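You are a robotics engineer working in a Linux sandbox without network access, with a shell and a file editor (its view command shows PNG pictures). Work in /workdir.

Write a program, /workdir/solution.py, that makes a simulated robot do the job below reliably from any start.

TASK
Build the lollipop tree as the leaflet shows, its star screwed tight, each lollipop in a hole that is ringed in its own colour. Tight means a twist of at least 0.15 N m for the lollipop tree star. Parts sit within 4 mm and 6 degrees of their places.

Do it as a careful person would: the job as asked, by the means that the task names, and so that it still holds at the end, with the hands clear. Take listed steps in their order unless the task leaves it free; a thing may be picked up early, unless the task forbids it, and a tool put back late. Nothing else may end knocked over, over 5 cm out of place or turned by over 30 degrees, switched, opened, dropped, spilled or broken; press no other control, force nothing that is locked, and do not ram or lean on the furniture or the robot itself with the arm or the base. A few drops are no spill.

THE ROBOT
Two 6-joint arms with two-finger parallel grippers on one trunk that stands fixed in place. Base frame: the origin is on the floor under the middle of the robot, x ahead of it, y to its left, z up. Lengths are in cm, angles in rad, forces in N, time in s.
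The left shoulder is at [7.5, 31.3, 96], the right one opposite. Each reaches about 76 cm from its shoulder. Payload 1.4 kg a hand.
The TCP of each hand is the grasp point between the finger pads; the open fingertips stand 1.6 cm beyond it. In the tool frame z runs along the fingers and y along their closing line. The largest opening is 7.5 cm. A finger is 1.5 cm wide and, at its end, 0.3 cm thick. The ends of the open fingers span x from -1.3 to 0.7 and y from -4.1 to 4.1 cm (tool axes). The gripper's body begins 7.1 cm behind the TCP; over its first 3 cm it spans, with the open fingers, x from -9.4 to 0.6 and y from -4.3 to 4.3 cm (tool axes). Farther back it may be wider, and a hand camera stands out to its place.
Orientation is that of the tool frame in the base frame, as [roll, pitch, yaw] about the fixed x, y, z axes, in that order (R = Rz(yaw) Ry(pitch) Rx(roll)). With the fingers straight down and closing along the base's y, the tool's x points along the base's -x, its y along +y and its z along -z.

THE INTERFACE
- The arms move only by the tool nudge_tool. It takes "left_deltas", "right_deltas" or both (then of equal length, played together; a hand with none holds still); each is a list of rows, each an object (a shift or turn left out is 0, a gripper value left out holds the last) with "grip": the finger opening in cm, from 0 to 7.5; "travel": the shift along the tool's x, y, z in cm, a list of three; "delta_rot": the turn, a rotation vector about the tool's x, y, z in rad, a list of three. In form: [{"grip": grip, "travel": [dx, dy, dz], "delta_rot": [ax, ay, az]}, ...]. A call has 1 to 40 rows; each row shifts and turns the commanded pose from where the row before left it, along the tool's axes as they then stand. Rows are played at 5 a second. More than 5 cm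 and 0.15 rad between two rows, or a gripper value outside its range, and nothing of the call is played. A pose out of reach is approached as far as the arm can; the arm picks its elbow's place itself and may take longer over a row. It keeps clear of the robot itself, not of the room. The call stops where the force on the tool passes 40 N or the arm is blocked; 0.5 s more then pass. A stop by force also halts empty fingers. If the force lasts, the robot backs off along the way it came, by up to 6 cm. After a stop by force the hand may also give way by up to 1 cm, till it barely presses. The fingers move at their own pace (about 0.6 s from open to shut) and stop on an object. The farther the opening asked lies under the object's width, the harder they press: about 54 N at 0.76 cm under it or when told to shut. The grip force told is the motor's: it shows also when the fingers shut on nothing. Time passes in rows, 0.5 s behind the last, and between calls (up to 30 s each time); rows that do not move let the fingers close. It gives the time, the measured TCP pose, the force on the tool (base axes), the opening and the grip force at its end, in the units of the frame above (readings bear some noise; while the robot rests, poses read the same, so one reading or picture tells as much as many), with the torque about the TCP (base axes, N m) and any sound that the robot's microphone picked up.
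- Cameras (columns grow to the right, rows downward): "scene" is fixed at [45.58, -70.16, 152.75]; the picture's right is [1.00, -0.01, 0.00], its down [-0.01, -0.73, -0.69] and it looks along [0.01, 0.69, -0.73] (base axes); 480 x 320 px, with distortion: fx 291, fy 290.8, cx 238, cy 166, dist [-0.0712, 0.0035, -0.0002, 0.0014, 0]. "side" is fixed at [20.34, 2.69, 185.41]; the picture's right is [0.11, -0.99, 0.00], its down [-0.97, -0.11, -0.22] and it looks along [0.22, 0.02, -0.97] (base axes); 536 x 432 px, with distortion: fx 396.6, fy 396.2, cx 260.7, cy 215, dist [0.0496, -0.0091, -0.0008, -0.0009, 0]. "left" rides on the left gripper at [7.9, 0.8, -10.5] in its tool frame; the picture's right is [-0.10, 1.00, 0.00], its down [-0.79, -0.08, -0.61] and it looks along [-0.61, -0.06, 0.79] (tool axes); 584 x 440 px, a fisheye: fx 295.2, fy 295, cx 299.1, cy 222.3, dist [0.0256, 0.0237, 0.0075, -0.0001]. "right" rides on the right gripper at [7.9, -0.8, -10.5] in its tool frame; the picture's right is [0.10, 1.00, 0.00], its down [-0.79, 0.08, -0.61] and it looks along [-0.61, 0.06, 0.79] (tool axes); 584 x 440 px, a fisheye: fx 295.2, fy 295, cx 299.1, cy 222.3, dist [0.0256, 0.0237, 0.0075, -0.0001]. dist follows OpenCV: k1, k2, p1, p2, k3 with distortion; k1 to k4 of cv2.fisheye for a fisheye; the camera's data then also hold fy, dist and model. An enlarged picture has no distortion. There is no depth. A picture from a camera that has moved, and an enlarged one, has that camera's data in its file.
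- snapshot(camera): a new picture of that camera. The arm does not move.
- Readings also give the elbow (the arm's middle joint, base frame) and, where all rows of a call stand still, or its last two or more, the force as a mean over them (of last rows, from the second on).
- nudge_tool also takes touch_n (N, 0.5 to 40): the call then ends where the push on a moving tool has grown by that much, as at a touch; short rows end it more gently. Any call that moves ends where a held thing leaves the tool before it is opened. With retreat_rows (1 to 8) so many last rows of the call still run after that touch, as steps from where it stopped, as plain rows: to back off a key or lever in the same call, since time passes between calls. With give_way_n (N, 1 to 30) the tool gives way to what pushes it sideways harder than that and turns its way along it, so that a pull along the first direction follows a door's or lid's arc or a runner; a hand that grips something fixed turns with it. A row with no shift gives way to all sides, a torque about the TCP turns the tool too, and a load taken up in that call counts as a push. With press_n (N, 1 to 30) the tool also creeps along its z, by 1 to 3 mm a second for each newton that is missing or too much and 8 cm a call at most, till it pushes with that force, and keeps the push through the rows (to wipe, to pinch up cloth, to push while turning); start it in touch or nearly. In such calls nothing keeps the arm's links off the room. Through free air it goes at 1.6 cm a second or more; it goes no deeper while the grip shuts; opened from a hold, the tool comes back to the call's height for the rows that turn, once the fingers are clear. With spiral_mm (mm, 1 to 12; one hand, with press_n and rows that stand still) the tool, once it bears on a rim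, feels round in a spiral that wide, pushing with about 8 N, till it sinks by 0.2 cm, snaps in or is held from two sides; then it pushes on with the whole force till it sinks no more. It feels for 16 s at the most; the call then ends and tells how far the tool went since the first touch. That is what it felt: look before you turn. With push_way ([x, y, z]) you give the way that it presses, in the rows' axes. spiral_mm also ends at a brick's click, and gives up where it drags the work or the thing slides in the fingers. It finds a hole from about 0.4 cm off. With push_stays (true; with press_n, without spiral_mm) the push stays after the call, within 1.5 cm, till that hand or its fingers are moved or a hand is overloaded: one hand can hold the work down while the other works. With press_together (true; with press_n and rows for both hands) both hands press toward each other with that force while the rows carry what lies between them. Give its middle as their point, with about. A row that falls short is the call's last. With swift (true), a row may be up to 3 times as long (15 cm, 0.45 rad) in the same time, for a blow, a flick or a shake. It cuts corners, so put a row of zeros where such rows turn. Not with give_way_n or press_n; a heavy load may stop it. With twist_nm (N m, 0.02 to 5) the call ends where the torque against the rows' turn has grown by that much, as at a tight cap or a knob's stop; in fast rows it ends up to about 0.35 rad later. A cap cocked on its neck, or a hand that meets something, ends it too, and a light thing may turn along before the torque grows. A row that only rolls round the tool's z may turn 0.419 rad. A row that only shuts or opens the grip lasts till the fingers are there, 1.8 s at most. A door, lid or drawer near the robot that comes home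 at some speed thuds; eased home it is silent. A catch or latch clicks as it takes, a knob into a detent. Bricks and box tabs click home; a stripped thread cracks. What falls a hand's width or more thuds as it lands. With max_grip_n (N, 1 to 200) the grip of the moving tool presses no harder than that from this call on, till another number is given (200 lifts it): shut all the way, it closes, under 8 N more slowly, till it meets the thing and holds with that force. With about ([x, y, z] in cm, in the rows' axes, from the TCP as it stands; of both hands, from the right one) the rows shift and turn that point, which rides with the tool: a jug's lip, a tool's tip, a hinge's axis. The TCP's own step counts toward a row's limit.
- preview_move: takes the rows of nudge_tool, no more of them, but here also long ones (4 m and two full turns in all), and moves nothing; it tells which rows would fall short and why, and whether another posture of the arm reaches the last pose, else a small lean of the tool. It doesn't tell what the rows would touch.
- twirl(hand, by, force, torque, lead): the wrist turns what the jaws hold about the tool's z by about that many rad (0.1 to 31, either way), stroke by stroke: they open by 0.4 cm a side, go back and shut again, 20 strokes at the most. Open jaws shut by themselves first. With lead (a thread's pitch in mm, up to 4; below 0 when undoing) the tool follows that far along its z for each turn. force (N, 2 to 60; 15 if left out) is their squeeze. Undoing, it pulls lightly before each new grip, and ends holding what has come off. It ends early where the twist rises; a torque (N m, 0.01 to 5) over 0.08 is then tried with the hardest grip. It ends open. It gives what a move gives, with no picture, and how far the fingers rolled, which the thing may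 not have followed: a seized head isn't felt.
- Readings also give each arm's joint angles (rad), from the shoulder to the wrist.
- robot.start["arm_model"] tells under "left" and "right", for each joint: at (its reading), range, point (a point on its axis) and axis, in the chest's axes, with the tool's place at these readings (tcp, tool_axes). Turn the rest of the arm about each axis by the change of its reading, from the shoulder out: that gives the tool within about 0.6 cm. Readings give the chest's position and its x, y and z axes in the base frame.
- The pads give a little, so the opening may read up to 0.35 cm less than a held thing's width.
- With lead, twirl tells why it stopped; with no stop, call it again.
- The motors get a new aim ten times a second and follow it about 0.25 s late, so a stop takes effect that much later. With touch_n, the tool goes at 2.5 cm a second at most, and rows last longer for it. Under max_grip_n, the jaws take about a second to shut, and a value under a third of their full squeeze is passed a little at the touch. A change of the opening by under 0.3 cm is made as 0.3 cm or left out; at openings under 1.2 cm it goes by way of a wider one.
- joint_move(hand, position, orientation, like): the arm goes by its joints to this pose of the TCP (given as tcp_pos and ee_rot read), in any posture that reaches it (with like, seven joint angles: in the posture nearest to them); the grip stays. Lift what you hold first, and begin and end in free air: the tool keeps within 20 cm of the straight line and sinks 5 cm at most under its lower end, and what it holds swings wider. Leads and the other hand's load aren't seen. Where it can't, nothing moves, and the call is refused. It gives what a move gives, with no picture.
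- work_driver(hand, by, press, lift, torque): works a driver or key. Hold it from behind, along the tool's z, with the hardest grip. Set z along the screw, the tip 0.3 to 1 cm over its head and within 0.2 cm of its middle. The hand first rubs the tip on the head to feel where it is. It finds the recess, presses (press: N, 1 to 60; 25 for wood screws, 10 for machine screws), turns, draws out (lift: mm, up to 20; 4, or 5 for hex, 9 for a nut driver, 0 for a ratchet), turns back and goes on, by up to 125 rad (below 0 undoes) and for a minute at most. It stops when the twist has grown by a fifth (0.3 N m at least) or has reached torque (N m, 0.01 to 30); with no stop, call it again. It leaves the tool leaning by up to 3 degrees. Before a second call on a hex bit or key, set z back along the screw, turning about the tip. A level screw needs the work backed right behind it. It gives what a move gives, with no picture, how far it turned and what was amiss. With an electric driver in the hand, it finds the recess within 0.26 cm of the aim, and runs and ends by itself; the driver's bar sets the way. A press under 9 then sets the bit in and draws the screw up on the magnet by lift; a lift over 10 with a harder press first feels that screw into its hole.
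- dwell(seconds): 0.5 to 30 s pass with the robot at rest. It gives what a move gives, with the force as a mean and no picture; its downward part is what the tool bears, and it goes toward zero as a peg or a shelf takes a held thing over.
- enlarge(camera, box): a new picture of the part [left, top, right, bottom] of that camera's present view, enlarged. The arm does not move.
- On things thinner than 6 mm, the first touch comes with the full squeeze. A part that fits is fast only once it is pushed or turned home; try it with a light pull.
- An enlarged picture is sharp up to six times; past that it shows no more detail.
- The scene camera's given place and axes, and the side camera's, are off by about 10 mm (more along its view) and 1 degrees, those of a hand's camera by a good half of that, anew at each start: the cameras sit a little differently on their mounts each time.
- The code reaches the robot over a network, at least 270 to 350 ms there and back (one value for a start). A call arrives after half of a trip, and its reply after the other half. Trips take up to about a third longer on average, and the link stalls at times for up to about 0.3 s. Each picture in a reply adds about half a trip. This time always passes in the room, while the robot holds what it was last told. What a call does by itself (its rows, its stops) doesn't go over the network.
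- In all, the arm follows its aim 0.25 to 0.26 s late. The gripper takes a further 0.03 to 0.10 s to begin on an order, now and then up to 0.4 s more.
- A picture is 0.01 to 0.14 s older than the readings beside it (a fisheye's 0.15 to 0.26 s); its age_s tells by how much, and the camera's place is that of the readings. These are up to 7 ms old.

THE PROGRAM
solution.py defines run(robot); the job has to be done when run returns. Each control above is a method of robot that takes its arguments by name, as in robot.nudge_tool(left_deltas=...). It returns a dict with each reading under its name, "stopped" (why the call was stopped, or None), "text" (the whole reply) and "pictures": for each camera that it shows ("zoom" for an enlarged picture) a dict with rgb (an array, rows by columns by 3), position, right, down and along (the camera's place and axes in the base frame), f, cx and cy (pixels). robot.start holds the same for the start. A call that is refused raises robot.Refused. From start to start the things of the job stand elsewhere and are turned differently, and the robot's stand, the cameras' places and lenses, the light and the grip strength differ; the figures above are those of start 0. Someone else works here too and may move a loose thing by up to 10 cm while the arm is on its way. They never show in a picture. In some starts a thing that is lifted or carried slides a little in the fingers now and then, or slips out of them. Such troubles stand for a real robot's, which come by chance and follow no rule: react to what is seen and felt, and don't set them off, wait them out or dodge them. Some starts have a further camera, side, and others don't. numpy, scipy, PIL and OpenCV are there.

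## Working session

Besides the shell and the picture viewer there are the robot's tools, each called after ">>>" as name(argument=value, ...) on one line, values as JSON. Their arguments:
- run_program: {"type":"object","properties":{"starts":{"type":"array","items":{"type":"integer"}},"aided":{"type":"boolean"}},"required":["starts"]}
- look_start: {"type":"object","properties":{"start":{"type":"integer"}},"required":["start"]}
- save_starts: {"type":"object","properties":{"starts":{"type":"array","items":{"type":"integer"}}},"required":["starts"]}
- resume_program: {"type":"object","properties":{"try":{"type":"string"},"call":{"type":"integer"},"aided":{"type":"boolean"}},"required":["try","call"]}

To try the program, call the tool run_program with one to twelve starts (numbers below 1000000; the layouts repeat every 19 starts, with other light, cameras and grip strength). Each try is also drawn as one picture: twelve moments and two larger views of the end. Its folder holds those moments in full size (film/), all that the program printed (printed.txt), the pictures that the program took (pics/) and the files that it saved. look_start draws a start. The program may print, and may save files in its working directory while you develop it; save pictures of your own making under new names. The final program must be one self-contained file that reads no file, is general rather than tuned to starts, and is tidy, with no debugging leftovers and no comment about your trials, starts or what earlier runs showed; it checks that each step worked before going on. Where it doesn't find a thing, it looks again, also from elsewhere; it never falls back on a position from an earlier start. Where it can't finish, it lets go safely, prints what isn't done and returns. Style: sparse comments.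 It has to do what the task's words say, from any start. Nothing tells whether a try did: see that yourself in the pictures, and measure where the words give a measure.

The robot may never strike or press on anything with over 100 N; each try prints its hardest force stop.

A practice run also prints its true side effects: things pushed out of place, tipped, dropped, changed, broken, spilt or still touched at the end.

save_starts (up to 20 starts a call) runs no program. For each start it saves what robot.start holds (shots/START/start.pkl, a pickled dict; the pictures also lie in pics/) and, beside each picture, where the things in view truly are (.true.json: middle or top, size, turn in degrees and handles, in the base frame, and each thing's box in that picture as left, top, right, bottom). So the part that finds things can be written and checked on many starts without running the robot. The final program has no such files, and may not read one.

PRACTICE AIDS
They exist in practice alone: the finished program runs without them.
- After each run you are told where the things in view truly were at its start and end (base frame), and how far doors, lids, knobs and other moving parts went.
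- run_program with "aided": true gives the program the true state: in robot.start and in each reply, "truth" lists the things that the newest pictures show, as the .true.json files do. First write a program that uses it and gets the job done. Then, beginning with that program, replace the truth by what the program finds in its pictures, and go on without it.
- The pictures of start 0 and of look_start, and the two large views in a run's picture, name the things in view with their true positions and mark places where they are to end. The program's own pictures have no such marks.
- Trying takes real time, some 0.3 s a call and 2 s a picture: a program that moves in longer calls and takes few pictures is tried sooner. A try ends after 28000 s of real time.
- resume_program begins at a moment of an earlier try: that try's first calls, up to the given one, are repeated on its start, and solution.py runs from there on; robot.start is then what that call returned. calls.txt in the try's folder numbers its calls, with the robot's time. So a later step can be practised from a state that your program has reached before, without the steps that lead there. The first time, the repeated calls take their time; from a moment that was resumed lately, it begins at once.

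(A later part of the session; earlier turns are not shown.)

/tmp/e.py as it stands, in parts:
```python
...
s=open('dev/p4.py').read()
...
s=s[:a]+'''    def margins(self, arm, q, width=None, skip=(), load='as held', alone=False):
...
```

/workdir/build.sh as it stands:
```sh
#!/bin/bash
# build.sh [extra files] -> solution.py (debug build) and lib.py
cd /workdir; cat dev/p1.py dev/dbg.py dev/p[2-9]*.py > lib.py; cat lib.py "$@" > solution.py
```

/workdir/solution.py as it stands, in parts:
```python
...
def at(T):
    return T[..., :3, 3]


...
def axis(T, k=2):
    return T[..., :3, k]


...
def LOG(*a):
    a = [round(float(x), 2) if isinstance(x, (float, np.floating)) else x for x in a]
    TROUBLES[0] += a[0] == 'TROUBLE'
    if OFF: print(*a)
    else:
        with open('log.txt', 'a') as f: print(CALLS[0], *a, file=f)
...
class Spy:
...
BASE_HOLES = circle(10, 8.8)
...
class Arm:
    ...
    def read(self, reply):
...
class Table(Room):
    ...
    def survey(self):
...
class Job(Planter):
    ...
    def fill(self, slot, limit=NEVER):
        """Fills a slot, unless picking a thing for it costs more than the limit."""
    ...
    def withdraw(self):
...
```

```bash
cd /workdir; cat dev/p6.py dev/p7.py
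```

```text
# ---------------------------------------------------------------- choosing grasps

BACK = 6.0
NEVER = 1e3
REGRASP = 16
NOTCHES = 48


class Grasp:
    """A tool pose in a part's frame that closes on the part's axis at a height, slanted from that axis.

    bother counts against taking the part this way and finish against setting it in place this way."""

    def __init__(self, zone, width, height, slant, depth, roll=0, across=-0.3, skew=0, bother=0.0, finish=NEVER):
        self.zone, self.width, self.bother, self.finish = zone, width, bother, finish
        self.point = np.array([across, 0, depth])
        self.G = pose(height * Z) @ turn(Z, np.radians(roll)) @ turn(X, np.radians(skew)) @ turn(Y, PI - np.radians(slant)) @ pose(-self.point)

    def follows(self, grasp):
        return self.zone != grasp.zone or self.zone == 'side'


def blind(G):
    """Whether a lollipop's ball hides its stick from the camera of a hand that holds the ball in pose G."""
    return angle(-axis(inv(G)), at(inv(G)) - [7.9, 0, -10.5]) < 0.4 and norm(at(G)) < 2


def grasps_of(kind):
    steep = [s * sign for s in range(45, 136, 15) for sign in (1, -1)]
    if kind == 'lollipop':
        upright = itertools.product(range(-10, 41, 10), (-40, -30, -15, 15, 30, 40), [0.9])
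        lying = itertools.product((60, 80, 100), (-30, 30), [0.85])
        for slant, skew, depth in [*itertools.product(range(-120, 121, 10), [0], (0.5, 0.85)), *upright, *lying]:
            finish = ((slant - 10) / 23) ** 2 + (skew / 50) ** 2 + (slant < 0) if -10 <= slant <= 50 else NEVER
            grasp = Grasp('ball', 2.62, 0, slant, depth, across=-0.2, skew=skew, bother=depth, finish=finish)
            grasp.bother += 8 * blind(grasp.G)
            yield grasp
        for height, slant, (depth, risk) in itertools.product((2.8, 3.4, 4.2, 5.2, 6.2), steep, ((0.6, 0.2), (0.95, 0.9), (1.2, 3))):
            yield Grasp('stick', 2 * STICK, -height, slant, depth, bother=risk + 0.2 * abs(height - 4.2) + abs(abs(slant) - 90) / 60)
    if kind == 'trunk':
        for slant in range(-100, 101, 10):
            yield Grasp('shaft', SQUARE, 9.4, slant, 0.3, finish=((slant - 35) / 30) ** 2 if 0 <= slant <= 70 else NEVER)
        for height, slant, roll, depth in itertools.product((2.5, 4), steep, range(0, 90, 15), (0.3, 0.7)):
            yield Grasp('body', 3.0, height, slant, depth, roll, bother=depth + 0.2 * abs(height - 4) + abs(abs(slant) - 90) / 60)
    if kind == 'tier':
        for slant, roll in itertools.product(range(0, 51, 10), range(0, 90, 10)):
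            yield Grasp('hub', 3.3, DISC + 0.1 + 0.5 * np.sin(np.radians(slant)), slant, 1.6, roll, 0.1, finish=((slant - 10) / 20) ** 2)
    if kind == 'bead':
        for slant, height in itertools.product(range(-170, 181, 10), (0.9, 1.3, 1.7)):
            yield Grasp('side', 2.8, height, slant, 0.7, bother=abs(height - 1.5), finish=((slant - 20) / 30) ** 2 if 0 <= slant <= 70 else NEVER)
    if kind == 'star':
        for slant in range(-100, 101, 10):
            yield Grasp('plate', 1.12, 3.9 + 0.2 * (10 < slant < 80), slant, 0.7, finish=((slant - 50) / 50) ** 2 if 0 <= slant <= 90 else NEVER)
        for slant, roll, depth in itertools.product(steep, range(0, 180, 15), (0.5, 0.9)):
            yield Grasp('hub', 2.65, 0.75, slant, depth, roll, 0, bother=depth + abs(abs(slant) - 90) / 60,
                        finish=1 + (slant / 90) ** 2 if 50 < slant < 100 else NEVER)


def suits(grasp, kind):
    """Whether the hand gets there without meeting the rest of the part."""
    shut, coming = spheres(grasp.G, hand(grasp.width + 0.16)), spheres(grasp.G @ pose(-np.arange(0.5, BACK)[:, None] * Z), hand(grasp.width + 0.6))
    return min(gaps(shut, SOLIDS[kind]).min(), gaps(coming, SOLIDS[kind]).min()) > -0.02


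GRASPS = {kind: [g for g in grasps_of(kind) if suits(g, kind)] for kind in SHAPES}
SYMMETRY = {'lollipop': 24, 'trunk': 4, 'tier': 4, 'bead': 24, 'star': 2}
ENTRY = {'lollipop': -TIP, 'trunk': -PEG, 'tier': 0, 'bead': 0, 'star': 0}
SUNK = {'lollipop': 1.5, 'trunk': PEG, 'tier': SHAFT - BODY, 'bead': ROD - BODY - HUB, 'star': 0}
RISE = {'lollipop': 3.0, 'trunk': 3.0, 'tier': 8.0, 'bead': 4.8, 'star': 2.2}


def spins(count):
    return turn(Z, np.arange(count) * 2 * PI / count)


def pinch(gap):
    """The cost of a narrow gap."""
    return np.where(gap > -0.1, 5 * np.exp(-np.maximum(gap, -0.1) / 0.25) + 0.5 * np.exp(-np.abs(gap)), NEVER)


def strain(q):
    """The cost of a posture near the joints' limits or the stretched arm."""
    room = leeway(q)
    return np.where(room > 0.03, 2 * np.exp(-np.abs(room) / 0.08) + 2 * np.exp(-(np.nan_to_num(q[..., 2]) - LOW[2]).clip(0) / 0.15), NEVER)


def sweeps(cost):
    """From costs for each notch of a full turn, how many notches the hand can go on clockwise from each."""
    return np.cumprod([np.roll(cost < 2.5, k, -2) for k in range(32)], 0).sum(0) - 1


def padded(balls):
    return balls * [1, 1, 1, 1.25] + [0, 0, 0, 0.12]


def crowding(arm, hold, width, G, widths):
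    """The cost of a second hand taking a part at each of G while the first has it in a hold."""
    first = padded(np.vstack([spheres(hold @ pose(-back * Z), arm.gripper(width + 1.2)) for back in (0, 2.5, 5)]))
    gap = np.zeros(len(G))
    for width in set(widths):
        second = spheres(G[widths == width] @ pose(-np.array([0, 3])[:, None, None] * Z), padded(arm.gripper(width + 1.6)))
        gap[widths == width] = gaps(second, [], first).min((0, 2))
    return pinch(gap / 2 - 0.1)


class Planner(Table):
    passing = {}

    def awkwardness(self, kind):
        """For each grasp, how hard it is to hand the part on from it."""
        if kind not in self.passing:
            grasps, costs = GRASPS[kind], []
            for grasp in grasps:
                others = [g for g in grasps if g.follows(grasp)]
                others = self.random.choice([g for g in others if g.finish < 2] or others or grasps, 60)
                G = self.random.choice(spins(SYMMETRY[kind]), 60) @ np.array([g.G for g in others])
                costs.append(np.sort(crowding(self.arms[0], grasp.G, grasp.width, G, np.array([g.width for g in others])))[1])
            self.passing[kind] = 3 + 2 * np.array(costs)
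        return self.passing[kind]

    def trial(self, arm, T, stages, skip, give=0.0):
        """The cost of tool poses, each tried in stages: a shift in the room, a step back and an opening.

        give is how far the hand may count on being pushed aside at the end of its way."""
        paths = [arm.ik(pose(shift) @ T @ pose(-back * Z)) for shift, back, _ in stages]
        cost = np.max([strain(q) for q in paths], 0)
        gap = np.full(cost.shape, FAR)
        for q, (shift, back, width) in zip(paths, stages):
            alive = (cost < NEVER) & (gap > -0.1)
            more = give * max(1 - (back + norm(shift)) / 2, 0)
            gap[alive] = np.minimum(gap[alive], self.clearance(arm, q[alive], width, skip, None, alone=True) + more)
        return cost + pinch(gap)

    def blindness(self, eyes, points, thing, others=None):
        """From 0 to 1, how nearly other things or spheres hide one of a thing's points from each of the eyes."""
        lines = points[..., None, :] + (eyes[:, None, None] - points[..., None, :]) * np.linspace(0.1, 0.85, 18)[:, None]
        free = gaps(np.pad(lines, [(0, 0)] * 3 + [(0, 1)]), self.solids([thing]), others).min((1, 2))
        return np.clip(1 - free / 0.7, 0, 1) ** 2

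    def settings(self, arm, thing, holds, width, places):
        """Tool poses that set the thing in each place, for each hold and each way round, and their costs."""
        T = np.asarray(places)[:, None, None] @ spins(4 if SYMMETRY[thing.kind] == 4 else NOTCHES)[:, None] @ np.asarray(holds)
        rise, loose = RISE[thing.kind], width + 0.8
        stages = [(0 * Z, back, loose) for back in (0, 1.5, 3, 5)] + [(z * Z, 0, width) for z in (rise / 2, rise)]
        cost = self.trial(arm, T, stages, [thing])
        alive = cost < NEVER
        slim, hover = thing.kind == 'lollipop', (SUNK[thing.kind] + 0.9) * Z
        shown = carry((T @ inv(np.asarray(holds)))[alive], hover + (ENTRY[thing.kind] + np.array([[0], [3]][:1 + slim])) * Z)
        cost[alive] += (3 + 7 * slim) * self.blindness(at(T[alive] @ arm.eye) + hover, shown, thing)
        if thing.kind == 'star':
            cost += 4 * (1 - sweeps(cost).clip(0, 18) / 18)
        return T, cost

    def outlook(self, thing, places):
        """For each arm and grasp, the cost of getting the thing into a place from there."""
        grasps = GRASPS[thing.kind]
        last = [k for k, g in enumerate(grasps) if g.finish < NEVER]
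        costs = {arm: np.full(len(grasps), NEVER) for arm in self.arms}
        for arm in self.arms:
            for width in {grasps[k].width for k in last}:
                alike = [k for k in last if grasps[k].width == width]
                cost = self.settings(arm, thing, [grasps[k].G for k in alike], width, places)[1]
                costs[arm][alike] = 1.5 * cost.min((0, 1)) + [grasps[k].finish for k in alike]
        passing = np.array([[g.bother if g.follows(held) else NEVER for g in grasps] for held in grasps]) + self.awkwardness(thing.kind)[:, None]
        for arm in self.arms * 2:
            costs[arm] = np.minimum(costs[arm], (passing + costs[self.other(arm)]).min(1))
        return {arm: np.minimum(cost, min(c.min() for c in costs.values()) + REGRASP) for arm, cost in costs.items()}

    def best_pick(self, thing, outlook):
        """Cost, arm, grasp, its pose on the thing and the opening for the best way to pick the thing up."""
        grasps = GRASPS[thing.kind]
        G = spins(SYMMETRY[thing.kind])[:, None] @ np.array([g.G for g in grasps])
        T = thing.T @ G
        widths = np.array([g.width for g in grasps])
        best, shown = (NEVER, None, None, None, None), thing.middle - np.array([0 * Z, 5 * Z][:1 + thing.placed])
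        for (spare, give), arm, width in itertools.product(((1.6, 0), (0.8, 0), (0.8, 0.7)), self.arms, sorted(set(widths))):
            base = outlook[arm] + [g.bother for g in grasps] + pinch(np.array(spare / 2)) + 0.5 * (1 + axis(T)[..., 2]) + 22 * give
            for failed in thing.failures:
                base = base + 8 * np.exp(-(norm(T - failed).sum(-1) / 1.5) ** 2)
            chosen = np.argwhere((widths == width) & (base < best[0]) & (axis(T)[..., 2] < -0.1))
            stages = [(0 * Z, back, width + spare) for back in (0, 1, 2, 3.5)] + [(0 * Z, BACK, 5), (4 * Z, 0, width)]
            if len(chosen):
                tools = T[tuple(chosen.T)]
                cost = base[tuple(chosen.T)] + self.trial(arm, tools, stages, [thing], give)
                alive = cost < best[0]
                for back in 0, 4:
                    cost[alive] += 4 * self.blindness(at(tools[alive] @ pose(-back * Z) @ arm.eye), shown, thing)
                if thing.placed:
                    cost += strain(arm.ik(frame(at(thing.T), Z, axis(thing.T, 0)) @ G[tuple(chosen.T)]))
                spin, k = chosen[np.argmin(cost)]
                if cost.min() < best[0]:
                    best = (cost.min(), arm, grasps[k], G[spin, k], width + spare)
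        return best

    def best_meeting(self, giver, outlook, limit):
        """The giver's joint angles, and the taker's grasp with its pose on the thing, for handing the load over; or None."""
        thing, taker = giver.load, self.other(giver)
        grasps = GRASPS[thing.kind]
        G = spins(SYMMETRY[thing.kind])[:, None] @ np.array([g.G for g in grasps])
        cost = np.tile(outlook[taker] + [g.bother if g.follows(giver.grasp) else NEVER for g in grasps], (len(G), 1))
        alive = cost < min(cost.min() + 4, limit)
        cost[~alive] = NEVER
        cost[alive] += crowding(giver, giver.hold, giver.width, G[alive], np.array([g.width for g in grasps])[alive.nonzero()[1]])
        options = np.argwhere(cost < min(cost.min() + 2.5, NEVER))
        if cost.min() > limit:
            return None

        count = 30000
        spots = carry(self.mat, self.random.uniform([-8, -24, 7], [12, 24, 26], (count, 3)))
        tools = pose(spots, Rotation.from_quat(self.random.normal(size=(count, 4))).as_matrix())
        q = giver.ik(tools)
        keep = np.flatnonzero((strain(q) < 1) & (axis(tools)[:, 2] < 0.3))[:1500]
        keep = keep[self.clearance(giver, q[keep], alone=True) > 2.5]
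        pairs = np.repeat(keep, 60)
        spin, k = options[self.random.integers(len(options), size=len(pairs))].T
        T = tools[pairs] @ inv(giver.hold) @ G[spin, k]
        total = (cost[spin, k] + strain(q[pairs]) + strain(taker.ik(T)) + 0.08 * (spots[pairs, 2] - self.floor)
                 + 0.3 * np.abs(q[pairs] - giver.q).max(1) + 2.0 * (norm(spots[pairs, :2] - self.base[:2, 3]) < 14))
        LOG('   meeting', len(options), cost.min(), len(keep), (total < NEVER).sum(), total.min()) if OFF == '2' else 0  #D
        for n in np.argsort(total)[:min(400, (total < NEVER).sum())]:
            path = taker.ik(T[n] @ pose(-np.array([0, 3, BACK])[:, None] * Z))
            away = giver.ik(tools[pairs[n]] @ pose(-np.array([0, 5])[:, None] * Z))
            if strain(np.r_[path, away]).max() < 1.5 and self.clearance(giver, away, alone=True).min() > 2:
                if self.clearance(taker, path, 5, alone=True).min() > 2 and self.apart(giver, away, taker, path, grasps[k[n]].width + 1.6):
                    return q[pairs[n]], grasps[k[n]], G[spin[n], k[n]]
        return None

    @staticmethod
    def apart(giver, away, taker, path, width):
        first, second = giver.body(away)[0].reshape(-1, 4), taker.body(path, width)[0].reshape(-1, 4)
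        return gaps(padded(first), [], padded(second)).min() > 0


# ---------------------------------------------------------------- handling

SQUEEZE = {'lollipop': 200, 'trunk': 200, 'tier': 200, 'bead': 35, 'star': 35}
LEAN = {'lollipop': [PI / 2, 1.43, 1.43, 1.2, 0.95], 'trunk': [PI / 2], 'tier': [0], 'bead': [0, PI], 'star': [0, 1.79]}


class Hands(Planner):
    def sight(self, arm, thing, margin=2.2, more=np.zeros((0, 3))):
        return self.look(arm, np.r_[carry(thing.T, FILLING[thing.kind][:, :3]), more], margin)

    def screened(self, arm, thing):
        """Whether other things keep the arm's camera from seeing a lollipop."""
        points = thing.middle - np.outer([0, 5], axis(thing.T))
        return thing.kind == 'lollipop' and self.blindness(at(arm.T @ arm.eye)[None], points, thing)[0] > 0.8

    def side_view(self, arm, thing, eye, *details):
        """A picture of a thing from the other arm, which looks across the line of sight from an eye; or None."""
        other = self.other(arm)
        q = self.lookouts(other, thing.middle, 22, 48)
        if not len(q):
            return None
        eyes = at(other.fk(q) @ other.eye)
        across = unit(np.cross(axis(thing.T), thing.middle - eye))
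        shown = FILLING[thing.kind][slice(0, 9, 4) if thing.placed else slice(-5, None, 2), :3]
        hidden = self.blindness(eyes, carry(thing.T, shown), thing, arm.body(arm.q)[0])
        cost = 4 * hidden - 2 * np.abs(unit(eyes - thing.middle) @ across) + 0.03 * norm(eyes - thing.middle) + 0.15 * np.abs(q - other.q).max(1)
        view = self.sight(other, thing, *details) if self.reach(other, q[cost.argmin()], 7.5, polite=False) else None
        self.park(other)
        return view

    def spot(self, arm, thing, views, doubt=1.0):
        """Corrects a thing's pose from a new picture, which joins the views; False if it isn't there."""
        views.append(self.sight(arm, thing))
        pivot, sway = pose(MIDDLE[thing.kind] * Z), 0.1 if thing.holder else 0 if thing.upright else 0.04
        spread = doubt * np.array([0.25, 0.25, 0.25, 0.06, 0.06, 0.1 if SYMMETRY[thing.kind] < 5 else 1e-3])
        spread[3:] = 1e-3 if thing.kind == 'lollipop' else spread[3:]
        rolls = [0, 0.5, -0.5] if thing.kind == 'trunk' and len(views) == 1 else [0]
        T, quality = locate(views, thing, thing.T @ turn(Z, rolls), spread, pivot, sway)
        if quality < 0.4:
            views[:] = [self.sight(arm, thing)]
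            shifts = carry(frame(0 * Z, thing.middle - at(views[0].T)), circle(7, 0.8))
            turned = thing.T @ turn(Z, np.arange(0.4, PI, 0.4)) if thing.kind == 'star' else []
            T, quality = locate(views, thing, [T, *pose(shifts) @ thing.T, *turned], spread, pivot, sway)
        LOG('   spot', thing.name, at(T) - at(thing.T), np.degrees(rotvec(T @ inv(thing.T))), 'q', quality); SHOT(views[-1], 'spot', (thing.pieces, T))  #D
        coloured = thing.kind == 'lollipop' and Thing(thing.kind, T, thing.colour).showing(views[-1:])
        seen = quality > (0.22 if coloured else 0.35) and angle(axis(T), axis(thing.T)) < 0.45
        if seen:
            thing.T = T
        return seen or thing.placed and self.screened(arm, thing)

    def check_hold(self, arm, view=None, more=()):
        """Measures with either camera how the load sits in the hand; False if that stays in doubt."""
        thing = arm.load
        view = view or self.sight(arm, thing)
        # A hand's own camera looks along a stick that it holds, and may have the ball behind the fingers.
        along = view.arm is arm and arm.grasp.zone == 'stick' and not more
        if along and axis(inv(arm.hold))[0] < -0.6:
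            return False
        expected, pivot = thing.T, arm.hold @ pose(arm.grasp.point)
        spread = np.array([0.2, 0.1, 0.2, 0.08, 0.15, 0.08]) * (1 if view.arm is arm else [1.5, 3, 1.5, 1, 1, 1])
        spread[3:] = 1e-3 if arm.grasp.zone == 'ball' else spread[3:]
        T, quality = locate([view], thing, [expected], spread, pivot, 0 if along else 0.15, more)
        if quality <= 0.4:
            wide = self.sight(view.arm, thing, 5.5)
            swings = [0] if arm.grasp.zone == 'ball' else np.arange(-5, 6) * 0.22
            slid = pose(0.8 * np.array([Z, -Z, axis(T), -axis(T)])) @ expected
            other, better = locate([wide], thing, [*expected @ pivot @ turn(Y, swings) @ inv(pivot), *slid], spread, pivot, 0 if along else 0.6, more)
            if better > max(quality + 0.05, 0.45):
                T, quality, view = other, better, wide
        LOG('   hold', thing.name, view.arm.name, at(inv(arm.T) @ T), axis(inv(arm.T) @ T), 'moved', at(inv(arm.T) @ T) - at(inv(arm.hold)), np.degrees(angle(axis(T), axis(expected))), 'q', quality); SHOT(view, 'hold', (thing.pieces, T))  #D
        if quality > 0.22:
            thing.T, arm.hold = T, inv(T) @ arm.T
        elif more:
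            raise Lost(thing)
        return quality > 0.4

    def examine(self, arm, view):
        """Checks the hold with the help of the other camera, which looks from the side."""
        side = self.side_view(arm, arm.load, at(view.T), 4)
        SHOT(side, 'side', (arm.load.pieces, arm.load.T)) if side else 0  #D
        return bool(side) and self.check_hold(arm, view, [side])

    def take(self, arm, thing, grasp, G, opening, views):
        """Closes the hand, which stands back from the grasp, on the thing."""
        near = G @ pose(-2.5 * Z)
        roomy = self.clearance(arm, arm.ik(thing.T @ near), 4, [thing]) > 0.4
        arm.slide(arm.bias @ thing.T @ near, 6, width=max(opening, 4 * roomy))
        if not self.spot(arm, thing, views, 0.5) and not thing.holder:
            arm.back_off(BACK - 2.5)
            return False
        bias = arm.settle(thing.T @ near, grasp.point, 0.15, 3)
        arm.grip(opening)
        goal = thing.T @ G @ pose(0.2 * Z * (grasp.zone == 'stick' and not thing.upright and not thing.holder))
        arm.slide(bias @ goal, 3)
        if at(inv(goal) @ arm.T)[2] < -0.8:
            # A finger has landed on something.
            if thing.placed or thing.holder:
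                arm.back_off(BACK)
                return False
            asides = goal @ pose(0.45 * np.array([Y, -Y]))
            aside = asides[self.clearance(arm, arm.ik(asides), opening, [thing]).argmax()]
            LOG('   sidestep', at(inv(goal) @ arm.T), at(inv(goal) @ aside))  #D
            arm.slide(bias @ np.array([goal @ pose(-2.5 * Z), aside @ pose(-2.5 * Z), aside]), 3)
        arm.settle(goal, grasp.point, 0.12, 2)
        LOG('   take', arm.name, grasp.zone, 'off', at(inv(thing.T @ G) @ arm.T), np.degrees(rotvec(inv(thing.T @ G) @ arm.T)))  #D
        return self.close(arm, thing, grasp, G, opening)

    def close(self, arm, thing, grasp, G, opening):
        hold = G @ pose(at(inv(thing.T @ G) @ arm.T) * [1, 0, 1])
        width = arm.grip(0, SQUEEZE[thing.kind])
        LOG('   width', width, grasp.width, arm.robot.last[arm.name + '_finger_force'])  #D
        if not max(grasp.width - 0.45, EMPTY) < width < grasp.width + 0.35:
            arm.grip(max(opening, width + 0.4))
            arm.back_off(BACK)
            return False
        if thing.holder:
            thing.holder.load = None
        thing.holder, arm.load, arm.grasp, arm.hold, arm.held_width = arm, thing, grasp, hold, width
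        return True

    def let_go(self, arm, spare, back=5.0):
        if arm.load:
            arm.load.holder, arm.load = None, None
        arm.grip(max(arm.width + spare, 1.3))
        arm.back_off(back)

    def lift(self, arm):
        """Raises the load; a stick that binds in its hole is eased out, or else let go."""
        thing, start, level = arm.load, at(arm.T), at(arm.fk(arm.aim))[2]
        # The shoulder, which yields most, goes first, or the other joints would run ahead and wedge the stick.
        arm.play([arm.aim - [0, 0.035 if thing.kind == 'lollipop' and axis(thing.T)[2] > 0.9 else 0.012, 0, 0, 0, 0]], 0.2)
        aim = np.r_[at(arm.fk(arm.aim))[:2], level]
        height = max(self.floor + 1 - spheres(thing.T, FILLING[thing.kind])[:, 2].min(), 4)
        for _ in range(8):
            arm.shift_to(aim + height * Z)
            LOG('   lifted', at(arm.T) - start, at(arm.bias)) if axis(thing.T)[2] > 0.9 else 0  #D
            if at(arm.bias)[2] < 1.6:
                return
            astray = unit((at(arm.T) - start) * [1, 1, 0])
            for sway in 0 * Z, -astray, *carry(frame(0 * Z, Z, astray), circle(3, 0.7)):
                arm.shift_to(aim + sway + 2.6 * Z)
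                LOG('   bound', at(arm.T) - start, at(arm.bias), arm.force)  #D
                if at(arm.bias)[2] < 1.1:
                    break
        arm.shift_to(aim + (at(arm.T) - start) * Z)
        self.let_go(arm, 1.2)
        raise Lost(thing)

    def pick(self, thing, outlook):
        """Takes a thing and lifts it, unless it stands on the tree."""
        for arm in self.arms:
            if arm.load:
                self.set_aside(arm)
        for _ in range(4):
            cost, arm, grasp, G, opening = self.best_pick(thing, outlook)
            if cost >= NEVER:
                raise Trouble(f'the {thing.name} is out of reach')
            LOG('pick', thing.name, cost, arm.name, grasp.zone, at(thing.T), 'axis in tool', axis(inv(G)), opening, arm.robot.clock)  #D
            self.park(self.other(arm))
            planned, views = thing.T @ G, []
            if not self.reach(arm, arm.ik(planned @ pose(-BACK * Z)), 5.0):
                thing.failures.append(planned)
                continue
            if not self.spot(arm, thing, views):
                thing.failures.append(planned)
                if thing.placed:
                    continue
                raise Lost(thing)
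            if not differ(planned, thing.T @ G, 0.5, 0.1):
                thing.failures.append(planned)
                if self.take(arm, thing, grasp, G, opening, views):
                    if not thing.placed:
                        self.lift(arm)
                        self.check_hold(arm)
                    return
                if thing.placed:
                    break
        raise Trouble(f'the {thing.name} was missed')

    def hand_over(self, giver, q, grasp, G):
        thing, taker = giver.load, self.other(giver)
        LOG('hand over', thing.name, 'to', taker.name, grasp.zone, 'axis in tool', axis(inv(G)), at(giver.fk(q)), giver.robot.clock)  #D
        self.park(taker)
        self.go(giver, q)
        own = self.sight(giver, thing)
        self.check_hold(giver, own)
        planned = thing.T @ G
        if not self.reach(taker, taker.ik(planned @ pose(-BACK * Z)), 5.0, polite=False):
            return False
        views = [self.sight(taker, thing)]
        self.check_hold(giver, views[0], [own])
        if differ(planned, thing.T @ G, 1.3, 0.2) or not self.take(taker, thing, grasp, G, grasp.width + 1.6, views):
            return False
        self.let_go(giver, 1.2)
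        self.check_hold(taker, more=[self.sight(giver, thing)])
        self.park(giver)
        return True

    def set_aside(self, arm, outlook=None):
        """Lays the load on a free part of the mat, if an outlook is given where it is best taken up again."""
        thing, count = arm.load, 12000
        corner, filling = np.r_[self.mat_size - 4.5, 0], FILLING[thing.kind]
        rolls = self.random.choice(spins(SYMMETRY[thing.kind]), count)
        P = turn(Z, self.random.uniform(-PI, PI, count)) @ turn(X, self.random.choice(LEAN[thing.kind], count)) @ rolls
        lowest = (carry(P, filling[:, :3])[..., 2] - filling[:, 3]).min(1)
        height = self.random.choice([0, 0, 0, 0.5, 1.2], count)
        P = self.mat @ pose(self.random.uniform(-corner, corner, (count, 3)) + (0.15 + height - lowest)[:, None] * Z) @ P
        possible = (strain(arm.ik(P @ arm.hold)) < 2) & (axis(P @ arm.hold)[:, 2] < -0.2)
        P, height = P[possible], height[possible]
        balls = spheres(P, filling)
        room = np.minimum(gaps(balls, [s for s in self.solids() if s not in self.fixtures[:2]]).min(1),
                          (self.mat_size - np.abs(carry(inv(self.mat), balls[..., :3])[..., :2])).min((1, 2)) - 1)
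        stages = [(0 * Z, back, arm.width + 1) for back in (0, 2.5, 5)] + [(4 * Z, 0, arm.width)]
        fall = (at(P)[:, 2] - self.floor - 1.6).clip(0) if thing.kind == 'lollipop' else 2 * height
        cost = self.trial(arm, P @ arm.hold, stages, [thing], 0.3) + pinch(room / 3) + 0.02 * norm(at(P) - at(thing.T)) + 4 * fall
        # A lollipop rolls round its tip, so that has to be well away from the table's edges.
        inset = (carry(inv(self.mat), at(P) - TIP * axis(P))[:, :2] + self.mat_size).min(1)
        cost += (thing.kind == 'lollipop') * np.minimum(0.5 + fall, 2) * (13 - inset).clip(0)
        best = np.argsort(cost)[:min(8, (cost < NEVER).sum())]
        for k in best if outlook else ():
            cost[k] += min(self.best_pick(Thing(thing.kind, P[k], thing.colour), outlook)[0], 50)
        self.park(self.other(arm))
        for k in sorted(best, key=cost.__getitem__):
            LOG('set aside', thing.name, at(P[k]), axis(P[k]), cost[k])  #D
            if self.reach(arm, arm.ik(pose(4 * Z) @ P[k] @ arm.hold)):
                arm.slide(arm.bias @ P[k] @ arm.hold, 3)
                thing.failures = []
                self.let_go(arm, 1.0)
                if fall[k] > 0.5:
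                    raise Lost(thing)
                return
        raise Trouble(f'there is no room for the {thing.name}')

    def best_setting(self, arm, place):
        """Cost and tool pose for setting the load in its place as it is held."""
        T, cost = (a[0, :, 0] for a in self.settings(arm, arm.load, [arm.hold], arm.width, [place]))
        cost = cost + 0.1 * np.nan_to_num(np.abs(arm.ik(T) - arm.q).max(-1))
        poor = arm.grasp.zone == 'ball' and (blind(arm.hold) or at(inv(arm.hold))[2] > 1.35)
        return cost.min() + 20 * poor, T[np.argmin(cost)]

    def bring(self, thing, place, outlook):
        """Gets the thing into a hand that can set it in its place; gives the tool's pose there."""
        least, misses = min(cost.min() for cost in outlook.values()), 0
        for step in range(9):
            if not thing.holder:
                self.pick(thing, outlook)
            arm = thing.holder
            cost, T = self.best_setting(arm, place)
            LOG('setting', cost, arm.grasp.finish, 'least', least)  #D
            if 1.5 * cost + arm.grasp.finish < least + 7 + 2 * (step - misses):
                return T
            meeting = self.best_meeting(arm, outlook, least + REGRASP)
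            if not meeting:
                self.set_aside(arm, outlook)
            elif not self.hand_over(arm, *meeting):
                LOG('TROUBLE hand-over missed')  #D
                misses += 1
                if misses == 3:
                    raise Lost(thing)
        raise Trouble(f'the {thing.name} cannot be turned the right way')
```

```bash
cd /workdir; cat t40.py; cat dev/p5.py
```

```text
exec(open('tl.py').read())
t,=LOAD('runs/060_start17/at752.pkl')
s,tr=LOAD('runs/060_start17/survey.pkl')
for v in s.views: v.arm=[a for a in t.arms if a.name==v.arm.name][0];v.place()
t.views=s.views
racks=t.fixtures[5:];t.map_table();t.fixtures+=racks
t.things=[x for x in t.things if x.label!='green' or x.placed]
for g in t.find('green',s.views): print(at(g.T),axis(g.T),g.quality)
g=[g for g in t.find('green',s.views) if at(g.T)[2]<77][0];t.things.append(g)
slot=[x for x in t.slots if x.label=='green' and not x.thing][0]
o=t.outlook(g,[t.base@slot.home])
c,arm,gr,G,op=t.best_pick(g,o);print(c,min(v.min() for v in o.values()))
print(arm.name,desc(gr),(g.T@G)[:3,:3],op,t.clearance(arm,arm.ik(g.T@G),op,[g]))


# ---------------------------------------------------------------- getting to know the table

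BASE_HEIGHT, MAT_HEIGHT, RACK_HEIGHT = 2.3, 0.9, 2.3
WANTED = {'trunk': 1, 'tier': 1, 'bead': 1, 'star': 1, 'red': 2, 'orange': 2, 'green': 2, 'blue': 2, 'purple': 2, 'pink': 4}


def base_solid(T):
    return drum(10.5, -BASE_HEIGHT, 0).moved(T)


def top_view(views, points, ayes, noes, screen=None):
    """Where the views show the first colours rather than the second, leaving out what the screening spheres hide."""
    vote = np.array([(name in ayes) - (name in noes) for name in COLOURS + ['']], np.float32)
    total = np.zeros(points.shape[:-1], np.float32)
    for view in views:
        image = vote[colours(view)] * unhidden(view)
        for ball in [] if screen is None else screen[(screen[:, :3] - at(view.T)) @ axis(view.T) > 5]:
            cv2.circle(image, tuple(view.project(ball[:3]).astype(int).tolist()), int(view.f[0] * (ball[3] + 0.25) / norm(ball[:3] - at(view.T))), 0, -1)
        near = points[..., 2] - view.T[2, 3] < -0.5 * norm(points - at(view.T))
        total[near] += view.sample(image, view.project(points[near])) * (-unit(points[near] - at(view.T))[:, 2] - 0.5)
    return ndimage.uniform_filter(total, 3) > 0.15


def level_grid(T, xs, ys, step):
    x, y = np.meshgrid(np.arange(*xs, step), np.arange(*ys, step), indexing='ij')
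    return carry(T, np.stack([x, y, 0 * x], -1))


def rectangles(mask, points, least):
    """Pose and half sizes of the rectangle that most of each large patch's rim follows, the largest first."""
    labels, _ = ndimage.label(mask)
    step = norm(points[1, 0] - points[0, 0])
    area = step ** 2 * np.bincount(labels.ravel())[1:]
    for k in np.argsort(-area)[:(area >= least).sum()]:
        patch = ndimage.binary_fill_holes(labels == k + 1)
        rim = points[patch & ~ndimage.binary_erosion(patch)]
        middle = np.median(points[patch], axis=0)
        half = [step * np.percentile(n[n > 0], 60) / 2 for n in (patch.sum(0), patch.sum(1))]
        place = lambda x: pose(middle + [*x[:2], 0]) @ turn(Z, x[2] / 20)
        x = np.r_[0, 0, 0, half]
        for scale in (1.5, 0.25):
            x = least_squares(lambda x: np.r_[(np.abs(carry(inv(place(x)), rim))[:, :2] - x[3:]).max(1), 0.03 * x[:3]], x, loss='cauchy', f_scale=scale).x
        yield place(x), x[3:] + step / 2


class Table(Room):
    """Finds the base, the fixtures around it and the loose parts."""
    census, base = None, pose()

    def solids(self, skip=()):
        return super().solids(skip) + [base_solid(self.base)]

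    def survey(self):
        self.views = []
        level = self.arms[0].shoulder[2]
        self.fixtures = [block((18, -90, 0), (120, 90, level - 3.5))]
        for arm in self.arms:
            self.go(arm, arm.rest, 7.5)
        self.base = self.search_base(level - 19)
        self.keep_high(15.5)
        for arm in self.arms:
            self.circle_base(arm, 9)
            self.park(arm)
        self.base, rings, self.ring_colours = ring_sights(self.views)
        self.base = calibrate(self.arms, self.base, rings)
        self.keep_high(13.5)
        for arm in self.arms:
            self.cover(arm, level_grid(self.base @ pose([0, 31 * arm.side, 0]), (-17, 17), (-15, 16), 3).reshape(-1, 3), 8, self.views)
            self.park(arm)
        SAVE('survey', (self, getattr(self.arms[0].robot, 'start').get('truth')))  #D
        self.take_stock(rings)
        self.views, self.census = [], None

    def keep_high(self, height):
        x, _, z = at(self.base)
        self.fixtures = [block((18, -90, 0), (120, 90, z + height)), block((x + 13, -90, 0), (120, 90, 170))]

    @property
    def floor(self):
        return self.base[2, 3] - BASE_HEIGHT

    def take_stock(self, rings):
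        for view in self.views:
            view.place()
        balls = [b for colour in SWEETS for b in [(colour, *b) for b in find_balls(self.views, colour)] if len(b[2]) > 5]
        sights = [(v, k, carry(inv(v.T), [min(round_spots(v, colour), key=lambda p: angle(p - at(v.T), ball - at(v.T)))])[0])
                  for k, (colour, ball, shown) in enumerate(balls) for v in shown]
        self.map_table()
        inset = np.array([(self.mat_size - np.abs(carry(inv(self.mat), [ball])[0, :2])).min() for _, ball, _ in balls])
        levels = np.where(np.abs(inset) > 0.7, BALL - BASE_HEIGHT - MAT_HEIGHT * (inset < 0), 99)
        self.base = calibrate(self.arms, self.base, rings, sights, levels)
        for view in self.views:
            view.place()
        self.map_table()
        for name in WANTED:
            self.things += self.find(name, self.views)[:WANTED[name]]
        self.map_racks()

    def map_table(self):
        """The mat, the table under it, the leaflet that leans behind it and the corner where the shelf stands."""
        points = level_grid(pose([*self.base[:2, 3], self.floor]), (-30, 30), (-60, 60), 0.4)
        mat = ndimage.binary_opening(top_view(self.views, points, ['mat'], ['table', 'wood', 'white', 'brown']), iterations=2)
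        labels = ndimage.label(ndimage.binary_closing(mat, np.ones((3, 7))))[0]
        mat = filled_hull(labels == np.bincount(labels.ravel())[1:].argmax() + 1)
        self.mat, self.mat_size = next(rectangles(mat, points, 0))
        x, y = self.mat_size
        solids = [block((-x, -y, -3), (x, y, 0)), block((-x - 4, -y - 3, -8), (x + 40, y + 50, -MAT_HEIGHT)),
                  block((x + 1.5, -y - 60, -70), (x + 40, -y - 4, 110)), block((x + 24, -y - 60, -70), (x + 40, y + 50, 110))]
        points = level_grid(self.mat @ pose(-MAT_HEIGHT * Z), (x, x + 10), (-y, y), 0.4)
        for T, (depth, width) in rectangles(top_view(self.views, points, ['white'], ['table', 'wood', 'mat']), points, 40):
            solids.append(block((0, -width - 1, -25), (36, width + 1, 0.5)).moved(inv(self.mat) @ T @ pose(-depth * X) @ turn(Y, -1.1)))
        self.fixtures = [s.moved(self.mat) for s in solids]

    def map_racks(self):
        trunk = np.vstack([np.zeros((0, 4))] + [spheres(t.T, FILLING['trunk']) for t in self.things if t.kind == 'trunk'])
        x, y = self.mat_size - 0.7
        wooden = True
        for height in (0.2, RACK_HEIGHT):
            points = level_grid(self.mat @ pose(height * Z), (-x, x), (-y, y), 0.2)
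            wooden &= top_view(self.views, points, ['wood', 'table', 'brown'], ['mat', 'dark', 'steel', 'white', 'yellow'], trunk)
        wooden = ndimage.binary_opening(ndimage.binary_fill_holes(wooden), np.ones((8, 8)))
        for T, half in rectangles(wooden, points, 17):
            self.fixtures.append(block([*-half, -RACK_HEIGHT], [*half, 0]).moved(T))
            LOG('   rack', at(inv(self.base) @ T), rotvec(inv(self.base) @ T)[2], 2 * half) if OFF == '2' else 0  #D

    def find(self, name, views, around=None):
        """The things of this name that the views show, on the whole table or around a point, the surest first."""
        x, y = self.mat_size
        corners = carry(self.mat, brick([-x - 6, x + 16], [-y - 5, y + 18], [-1, 10]))
        low, high = corners.min(0), corners.max(0)
        if around is not None:
            low, high = np.maximum(low, around - [16, 16, 20]), np.minimum(high, around + [16, 16, 20])
        if name in SWEETS:
            balls = sorted(find_balls(views, name), key=lambda b: -len(b[1]))
            return [lollipop_at(views, name, ball, shown, self.stick_ways(ball)) for ball, shown in balls
                    if (low - [0, 0, 2] < ball).all() and (ball < high).all() and base_solid(self.base).distance(ball) > 0.7]
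        if name == 'tier':
            return [t for t in [find_tier(views, self.floor + DISC)] if t]
        if self.census is None or self.census.views is not views:
            self.census = Census(views, low, high)
        return [t for t in [find_trunk(self.census, self.floor) if name == 'trunk' else find_small(self.census, name)] if t]

    def stick_ways(self, ball):
        """The directions that a stick can have from a ball: stuck in a hole, hanging beside the table, or lying."""
        ways = directions(4000)
        beyond = lambda points: -carry(inv(self.mat), points)[:, 1] - self.mat_size[1] - 2
        tips, overhang = carry(inv(self.mat), ball + TIP * ways), beyond(ball + TIP * ways) > 0
        if ball[2] > self.floor + 5:
            return ways[ways[:, 2] < -0.9]
        if beyond([ball])[0] > 0.45:
            return -Z[None]
        clear = base_solid(self.base).distance(ball + np.linspace(2, TIP, 6)[:, None, None] * ways).min(0) > -0.4
        return ways[((tips[:, 2] > -MAT_HEIGHT) | overhang) & (ways[:, 2] < 0.75) & clear]

    def search_base(self, level):
        for x, y in (45, 0), (45, 12), (45, -12), (56, 0), (34, 0), (45, 25), (45, -25):
            for arm in self.arms:
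                q = self.lookouts(arm, [x, y, level], 34, 40)
                if len(q) and self.reach(arm, q[np.argmax(-axis(arm.fk(q) @ arm.eye)[:, 2] - 0.2 * np.abs(q - arm.q).max(1))]):
                    view = self.look(arm)
                    spot = spot_base(view)
                    if spot:
                        self.views.append(view)
                        return spot[0]
                self.park(arm)
        raise Trouble('the base is not in sight')

    def circle_base(self, arm, count):
        """Takes pictures of the base in postures that differ as much as they can."""
        self.park(self.other(arm))
        q = self.lookouts(arm, at(self.base), 24, 40, 5000)
        rings = carry(inv(arm.fk(q) @ arm.eye), carry(self.base, BASE_HOLES))
        q = q[(arm.lens.sample(unhidden(arm.lens), arm.lens.pixel(rings)) > 0.5).sum(1) >= 9]
        traits, chosen = q * [2, 1, 1, 1, 1, 0.6], [0]
        while len(chosen) < min(count + 4, len(q)):
            chosen.append(np.argmax(norm(traits[:, None] - traits[chosen]).min(1)))
        todo, spare, good = list(q[chosen[:count]]), list(q[chosen[count:]]), 0
        while todo:
            self.reach(arm, todo.pop(np.argmin(np.abs(np.array(todo) - arm.q).max(1))))
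            self.views.append(self.look(arm))
            if spot_base(self.views[-1]):
                good += 1
            elif spare:
                todo.append(spare.pop(0))
        if good < 5:
            raise Trouble(f'the {arm.name} camera cannot make out the base')

    def cover(self, arm, points, count, known, near=20, enlarge=None):
        """Adds pictures to the known ones that show the points from new directions."""
        def worth(E):
            c = carry(inv(E), points)
            rays = unit(points - at(E)[..., None, :])
            shown = arm.lens.sample(unhidden(arm.lens), arm.lens.pixel(c)) * (c[..., 2] > 0.55 * norm(c))
            return shown * np.clip((50 - norm(c)) / 20, 0, 1) * np.clip(-2.5 * rays[..., 2] - 1, 0, 1), rays

        q = self.lookouts(arm, self.random.permutation(points), near, 40, 5000)[:400]
        gain, rays = worth(arm.fk(q) @ arm.eye)
        counted = 0
        for _ in range(min(count, len(q))):
            for view in known[counted:]:
                had, ways = worth(view.T)
                gain = gain * (1 - had * (0.4 + 0.6 * np.exp(-(angle(rays, ways) / 0.4) ** 2)))
            counted = len(known)
            best = np.argmax(gain.sum(1) / (4 + np.abs(q - arm.q).max(1)))
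            gain[best] = 0
            if self.reach(arm, q[best], 7.5):
                known.append(self.look(arm, enlarge))
```

```bash
cd /workdir; cat > dev/e11.py <<'E'


def run(robot):
    robot = Spy(robot)
    job = Job(robot)
    job.survey()
    G = sorted([t for t in job.things if t.label == 'green'], key=lambda t: at(t.T)[1])
    LOG('greens', [(at(t.T), axis(t.T), t.quality) for t in G])
    for t in G[1:]: t.placed = True
    job.slots = [s for s in map(Slot, job.ring_colours, BASE_HOLES) if s.label == 'green'][:1]
    job.fill(job.slots[0])
    job.withdraw()
E
./build.sh dev/e11.py; export OMP_NUM_THREADS=1 OPENBLAS_NUM_THREADS=1; python -c "import os;os.environ['OFF']='1';exec(open('solution.py').read())"
```

```text
(no output)
```

>>> run_program(starts=[17,36,55], aided=true)

```text
start 17: the program ran to its end; ended at 362 s after 226 calls; force stops 0; side effects: none; picture: runs/062_start17/film.png
truly, at the start (base frame, cm): lollipop tree trunk middle [33.0, 25.0, 83.0], turned -90.0 degrees; lollipop tree upper tier middle [30.2, 39.4, 76.4], turned -97.0 degrees; lollipop tree bead middle [33.0, -11.0, 76.2], turned -90.0 degrees; red ball lollipop middle [49.6, 43.8, 76.2], turned 177.0 degrees; orange ball lollipop middle [51.6, -17.4, 79.3], turned -90.0 degrees; green ball lollipop middle [59.3, -38.3, 72.5], turned -27.0 degrees; blue ball lollipop middle [37.5, 28.5, 76.2], turned 178.0 degrees; purple ball lollipop middle [44.1, -31.4, 76.2], turned 163.0 degrees; red ball lollipop middle [56.4, 34.2, 76.2], turned -169.0 degrees; orange ball lollipop middle [41.0, 43.4, 76.2], turned 109.0 degrees; green ball lollipop middle [51.6, -29.4, 79.3], turned -90.0 degrees; blue ball lollipop middle [47.4, 38.6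, 76.2], turned -168.0 degrees; purple ball lollipop middle [48.2, 51.5, 75.3], turned 110.0 degrees; pink ball lollipop middle [44.6, -11.5, 79.3], turned -90.0 degrees; pink ball lollipop middle [40.1, 51.1, 75.3], turned 139.0 degrees; pink ball lollipop middle [51.4, -11.4, 79.3], turned -90.0 degrees
truly, at the end (base frame, cm): lollipop tree trunk middle [33.0, 25.0, 83.0], turned -90.0 degrees; lollipop tree upper tier middle [30.2, 39.4, 76.4], turned -97.0 degrees; lollipop tree bead middle [33.0, -11.0, 76.2], turned -90.0 degrees; red ball lollipop middle [49.6, 43.8, 76.2], turned 177.0 degrees; orange ball lollipop middle [51.6, -17.4, 79.3], turned -90.0 degrees; green ball lollipop middle [40.6, 15.7, 80.0], turned -50.0 degrees; blue ball lollipop middle [37.5, 28.5, 76.2], turned 178.0 degrees; purple ball lollipop middle [44.1, -31.4, 76.2], turned 163.0 degrees; red ball lollipop middle [56.4, 34.2, 76.2], turned -169.0 degrees; orange ball lollipop middle [41.0, 43.4, 76.2], turned 109.0 degrees; green ball lollipop middle [51.6, -29.4, 79.3], turned -90.0 degrees; blue ball lollipop middle [47.4, 38.6, 76.2], turned -168.0 degrees; purple ball lollipop middle [48.2, 51.5, 75.3], turned 110.0 degrees; pink ball lollipop middle [44.6, -11.5, 79.3], turned -90.0 degrees; pink ball lollipop middle [40.1, 51.1, 75.3], turned 139.0 degrees; pink ball lollipop middle [51.4, -11.4, 79.3], turned -90.0 degrees
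Not done: star (not tight)

start 36: the program ran to its end; ended at 325 s after 199 calls; force stops 0; side effects: none; picture: runs/062_start36/film.png
truly, at the start (base frame, cm): lollipop tree trunk middle [33.0, 25.0, 83.0], turned -90.0 degrees; lollipop tree upper tier middle [30.2, 39.4, 76.4], turned -97.0 degrees; lollipop tree bead middle [33.0, -11.0, 76.2], turned -90.0 degrees; red ball lollipop middle [49.6, 43.8, 76.2], turned 177.0 degrees; orange ball lollipop middle [51.6, -17.4, 79.3], turned -90.0 degrees; green ball lollipop middle [59.3, -38.3, 72.5], turned -27.0 degrees; blue ball lollipop middle [37.5, 28.5, 76.2], turned 178.0 degrees; purple ball lollipop middle [44.1, -31.4, 76.2], turned 163.0 degrees; red ball lollipop middle [56.4, 34.2, 76.2], turned -169.0 degrees; orange ball lollipop middle [41.0, 43.4, 76.2], turned 109.0 degrees; green ball lollipop middle [51.6, -29.4, 79.3], turned -90.0 degrees; blue ball lollipop middle [47.4, 38.6, 76.2], turned -168.0 degrees; purple ball lollipop middle [48.2, 51.5, 75.3], turned 110.0 degrees; pink ball lollipop middle [44.6, -11.5, 79.3], turned -90.0 degrees; pink ball lollipop middle [40.1, 51.1, 75.3], turned 139.0 degrees; pink ball lollipop middle [51.4, -11.4, 79.3], turned -90.0 degrees
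truly, at the end (base frame, cm): lollipop tree trunk middle [33.0, 25.0, 83.0], turned -90.0 degrees; lollipop tree upper tier middle [30.2, 39.4, 76.4], turned -96.0 degrees; lollipop tree bead middle [33.0, -11.0, 76.2], turned -90.0 degrees; red ball lollipop middle [49.6, 43.8, 76.2], turned 177.0 degrees; orange ball lollipop middle [51.6, -17.4, 79.3], turned -90.0 degrees; green ball lollipop middle [40.8, 15.7, 80.0], turned 108.0 degrees; blue ball lollipop middle [37.5, 28.5, 76.2], turned 178.0 degrees; purple ball lollipop middle [44.1, -31.4, 76.2], turned 163.0 degrees; red ball lollipop middle [56.4, 34.2, 76.2], turned -169.0 degrees; orange ball lollipop middle [41.0, 43.4, 76.2], turned 109.0 degrees; green ball lollipop middle [51.6, -29.4, 79.3], turned -90.0 degrees; blue ball lollipop middle [47.4, 38.6, 76.2], turned -168.0 degrees; purple ball lollipop middle [48.2, 51.5, 75.3], turned 110.0 degrees; pink ball lollipop middle [44.6, -11.5, 79.3], turned -90.0 degrees; pink ball lollipop middle [40.1, 51.1, 75.3], turned 139.0 degrees; pink ball lollipop middle [51.4, -11.4, 79.3], turned -90.0 degrees
Not done: green (askew), star (not tight)

start 55: the program ran to its end; ended at 357 s after 225 calls; force stops 0; side effects: none; picture: runs/062_start55/film.png
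truly, at the start (base frame, cm): lollipop tree trunk middle [33.0, 25.0, 83.0], turned -90.0 degrees; lollipop tree upper tier middle [30.2, 39.4, 76.4], turned -97.0 degrees; lollipop tree bead middle [33.0, -11.0, 76.2], turned -90.0 degrees; red ball lollipop middle [49.6, 43.8, 76.2], turned 177.0 degrees; orange ball lollipop middle [51.6, -17.4, 79.3], turned -90.0 degrees; green ball lollipop middle [59.3, -38.3, 72.5], turned -27.0 degrees; blue ball lollipop middle [37.5, 28.5, 76.2], turned 178.0 degrees; purple ball lollipop middle [44.1, -31.4, 76.2], turned 163.0 degrees; red ball lollipop middle [56.4, 34.2, 76.2], turned -169.0 degrees; orange ball lollipop middle [41.0, 43.4, 76.2], turned 109.0 degrees; green ball lollipop middle [51.6, -29.4, 79.3], turned -90.0 degrees; blue ball lollipop middle [47.4, 38.6, 76.2], turned -168.0 degrees; purple ball lollipop middle [48.2, 51.5, 75.3], turned 110.0 degrees; pink ball lollipop middle [44.6, -11.5, 79.3], turned -90.0 degrees; pink ball lollipop middle [40.1, 51.1, 75.3], turned 139.0 degrees; pink ball lollipop middle [51.4, -11.4, 79.3], turned -90.0 degrees
truly, at the end (base frame, cm): lollipop tree trunk middle [33.0, 25.0, 83.0], turned -90.0 degrees; lollipop tree upper tier middle [30.2, 39.4, 76.4], turned -97.0 degrees; lollipop tree bead middle [33.0, -11.0, 76.2], turned -90.0 degrees; red ball lollipop middle [49.6, 43.8, 76.2], turned 177.0 degrees; orange ball lollipop middle [51.6, -17.4, 79.3], turned -90.0 degrees; green ball lollipop middle [40.6, 15.6, 80.0], turned 106.0 degrees; blue ball lollipop middle [37.5, 28.5, 76.2], turned 178.0 degrees; purple ball lollipop middle [44.1, -31.4, 76.2], turned 163.0 degrees; red ball lollipop middle [56.4, 34.2, 76.2], turned -169.0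 degrees; orange ball lollipop middle [41.0, 43.4, 76.2], turned 109.0 degrees; green ball lollipop middle [51.6, -29.4, 79.3], turned -90.0 degrees; blue ball lollipop middle [47.4, 38.6, 76.2], turned -168.0 degrees; purple ball lollipop middle [48.2, 51.5, 75.3], turned 110.0 degrees; pink ball lollipop middle [44.6, -11.5, 79.3], turned -90.0 degrees; pink ball lollipop middle [40.1, 51.1, 75.3], turned 139.0 degrees; pink ball lollipop middle [51.4, -11.4, 79.3], turned -90.0 degrees
Not done: star (not tight)
```

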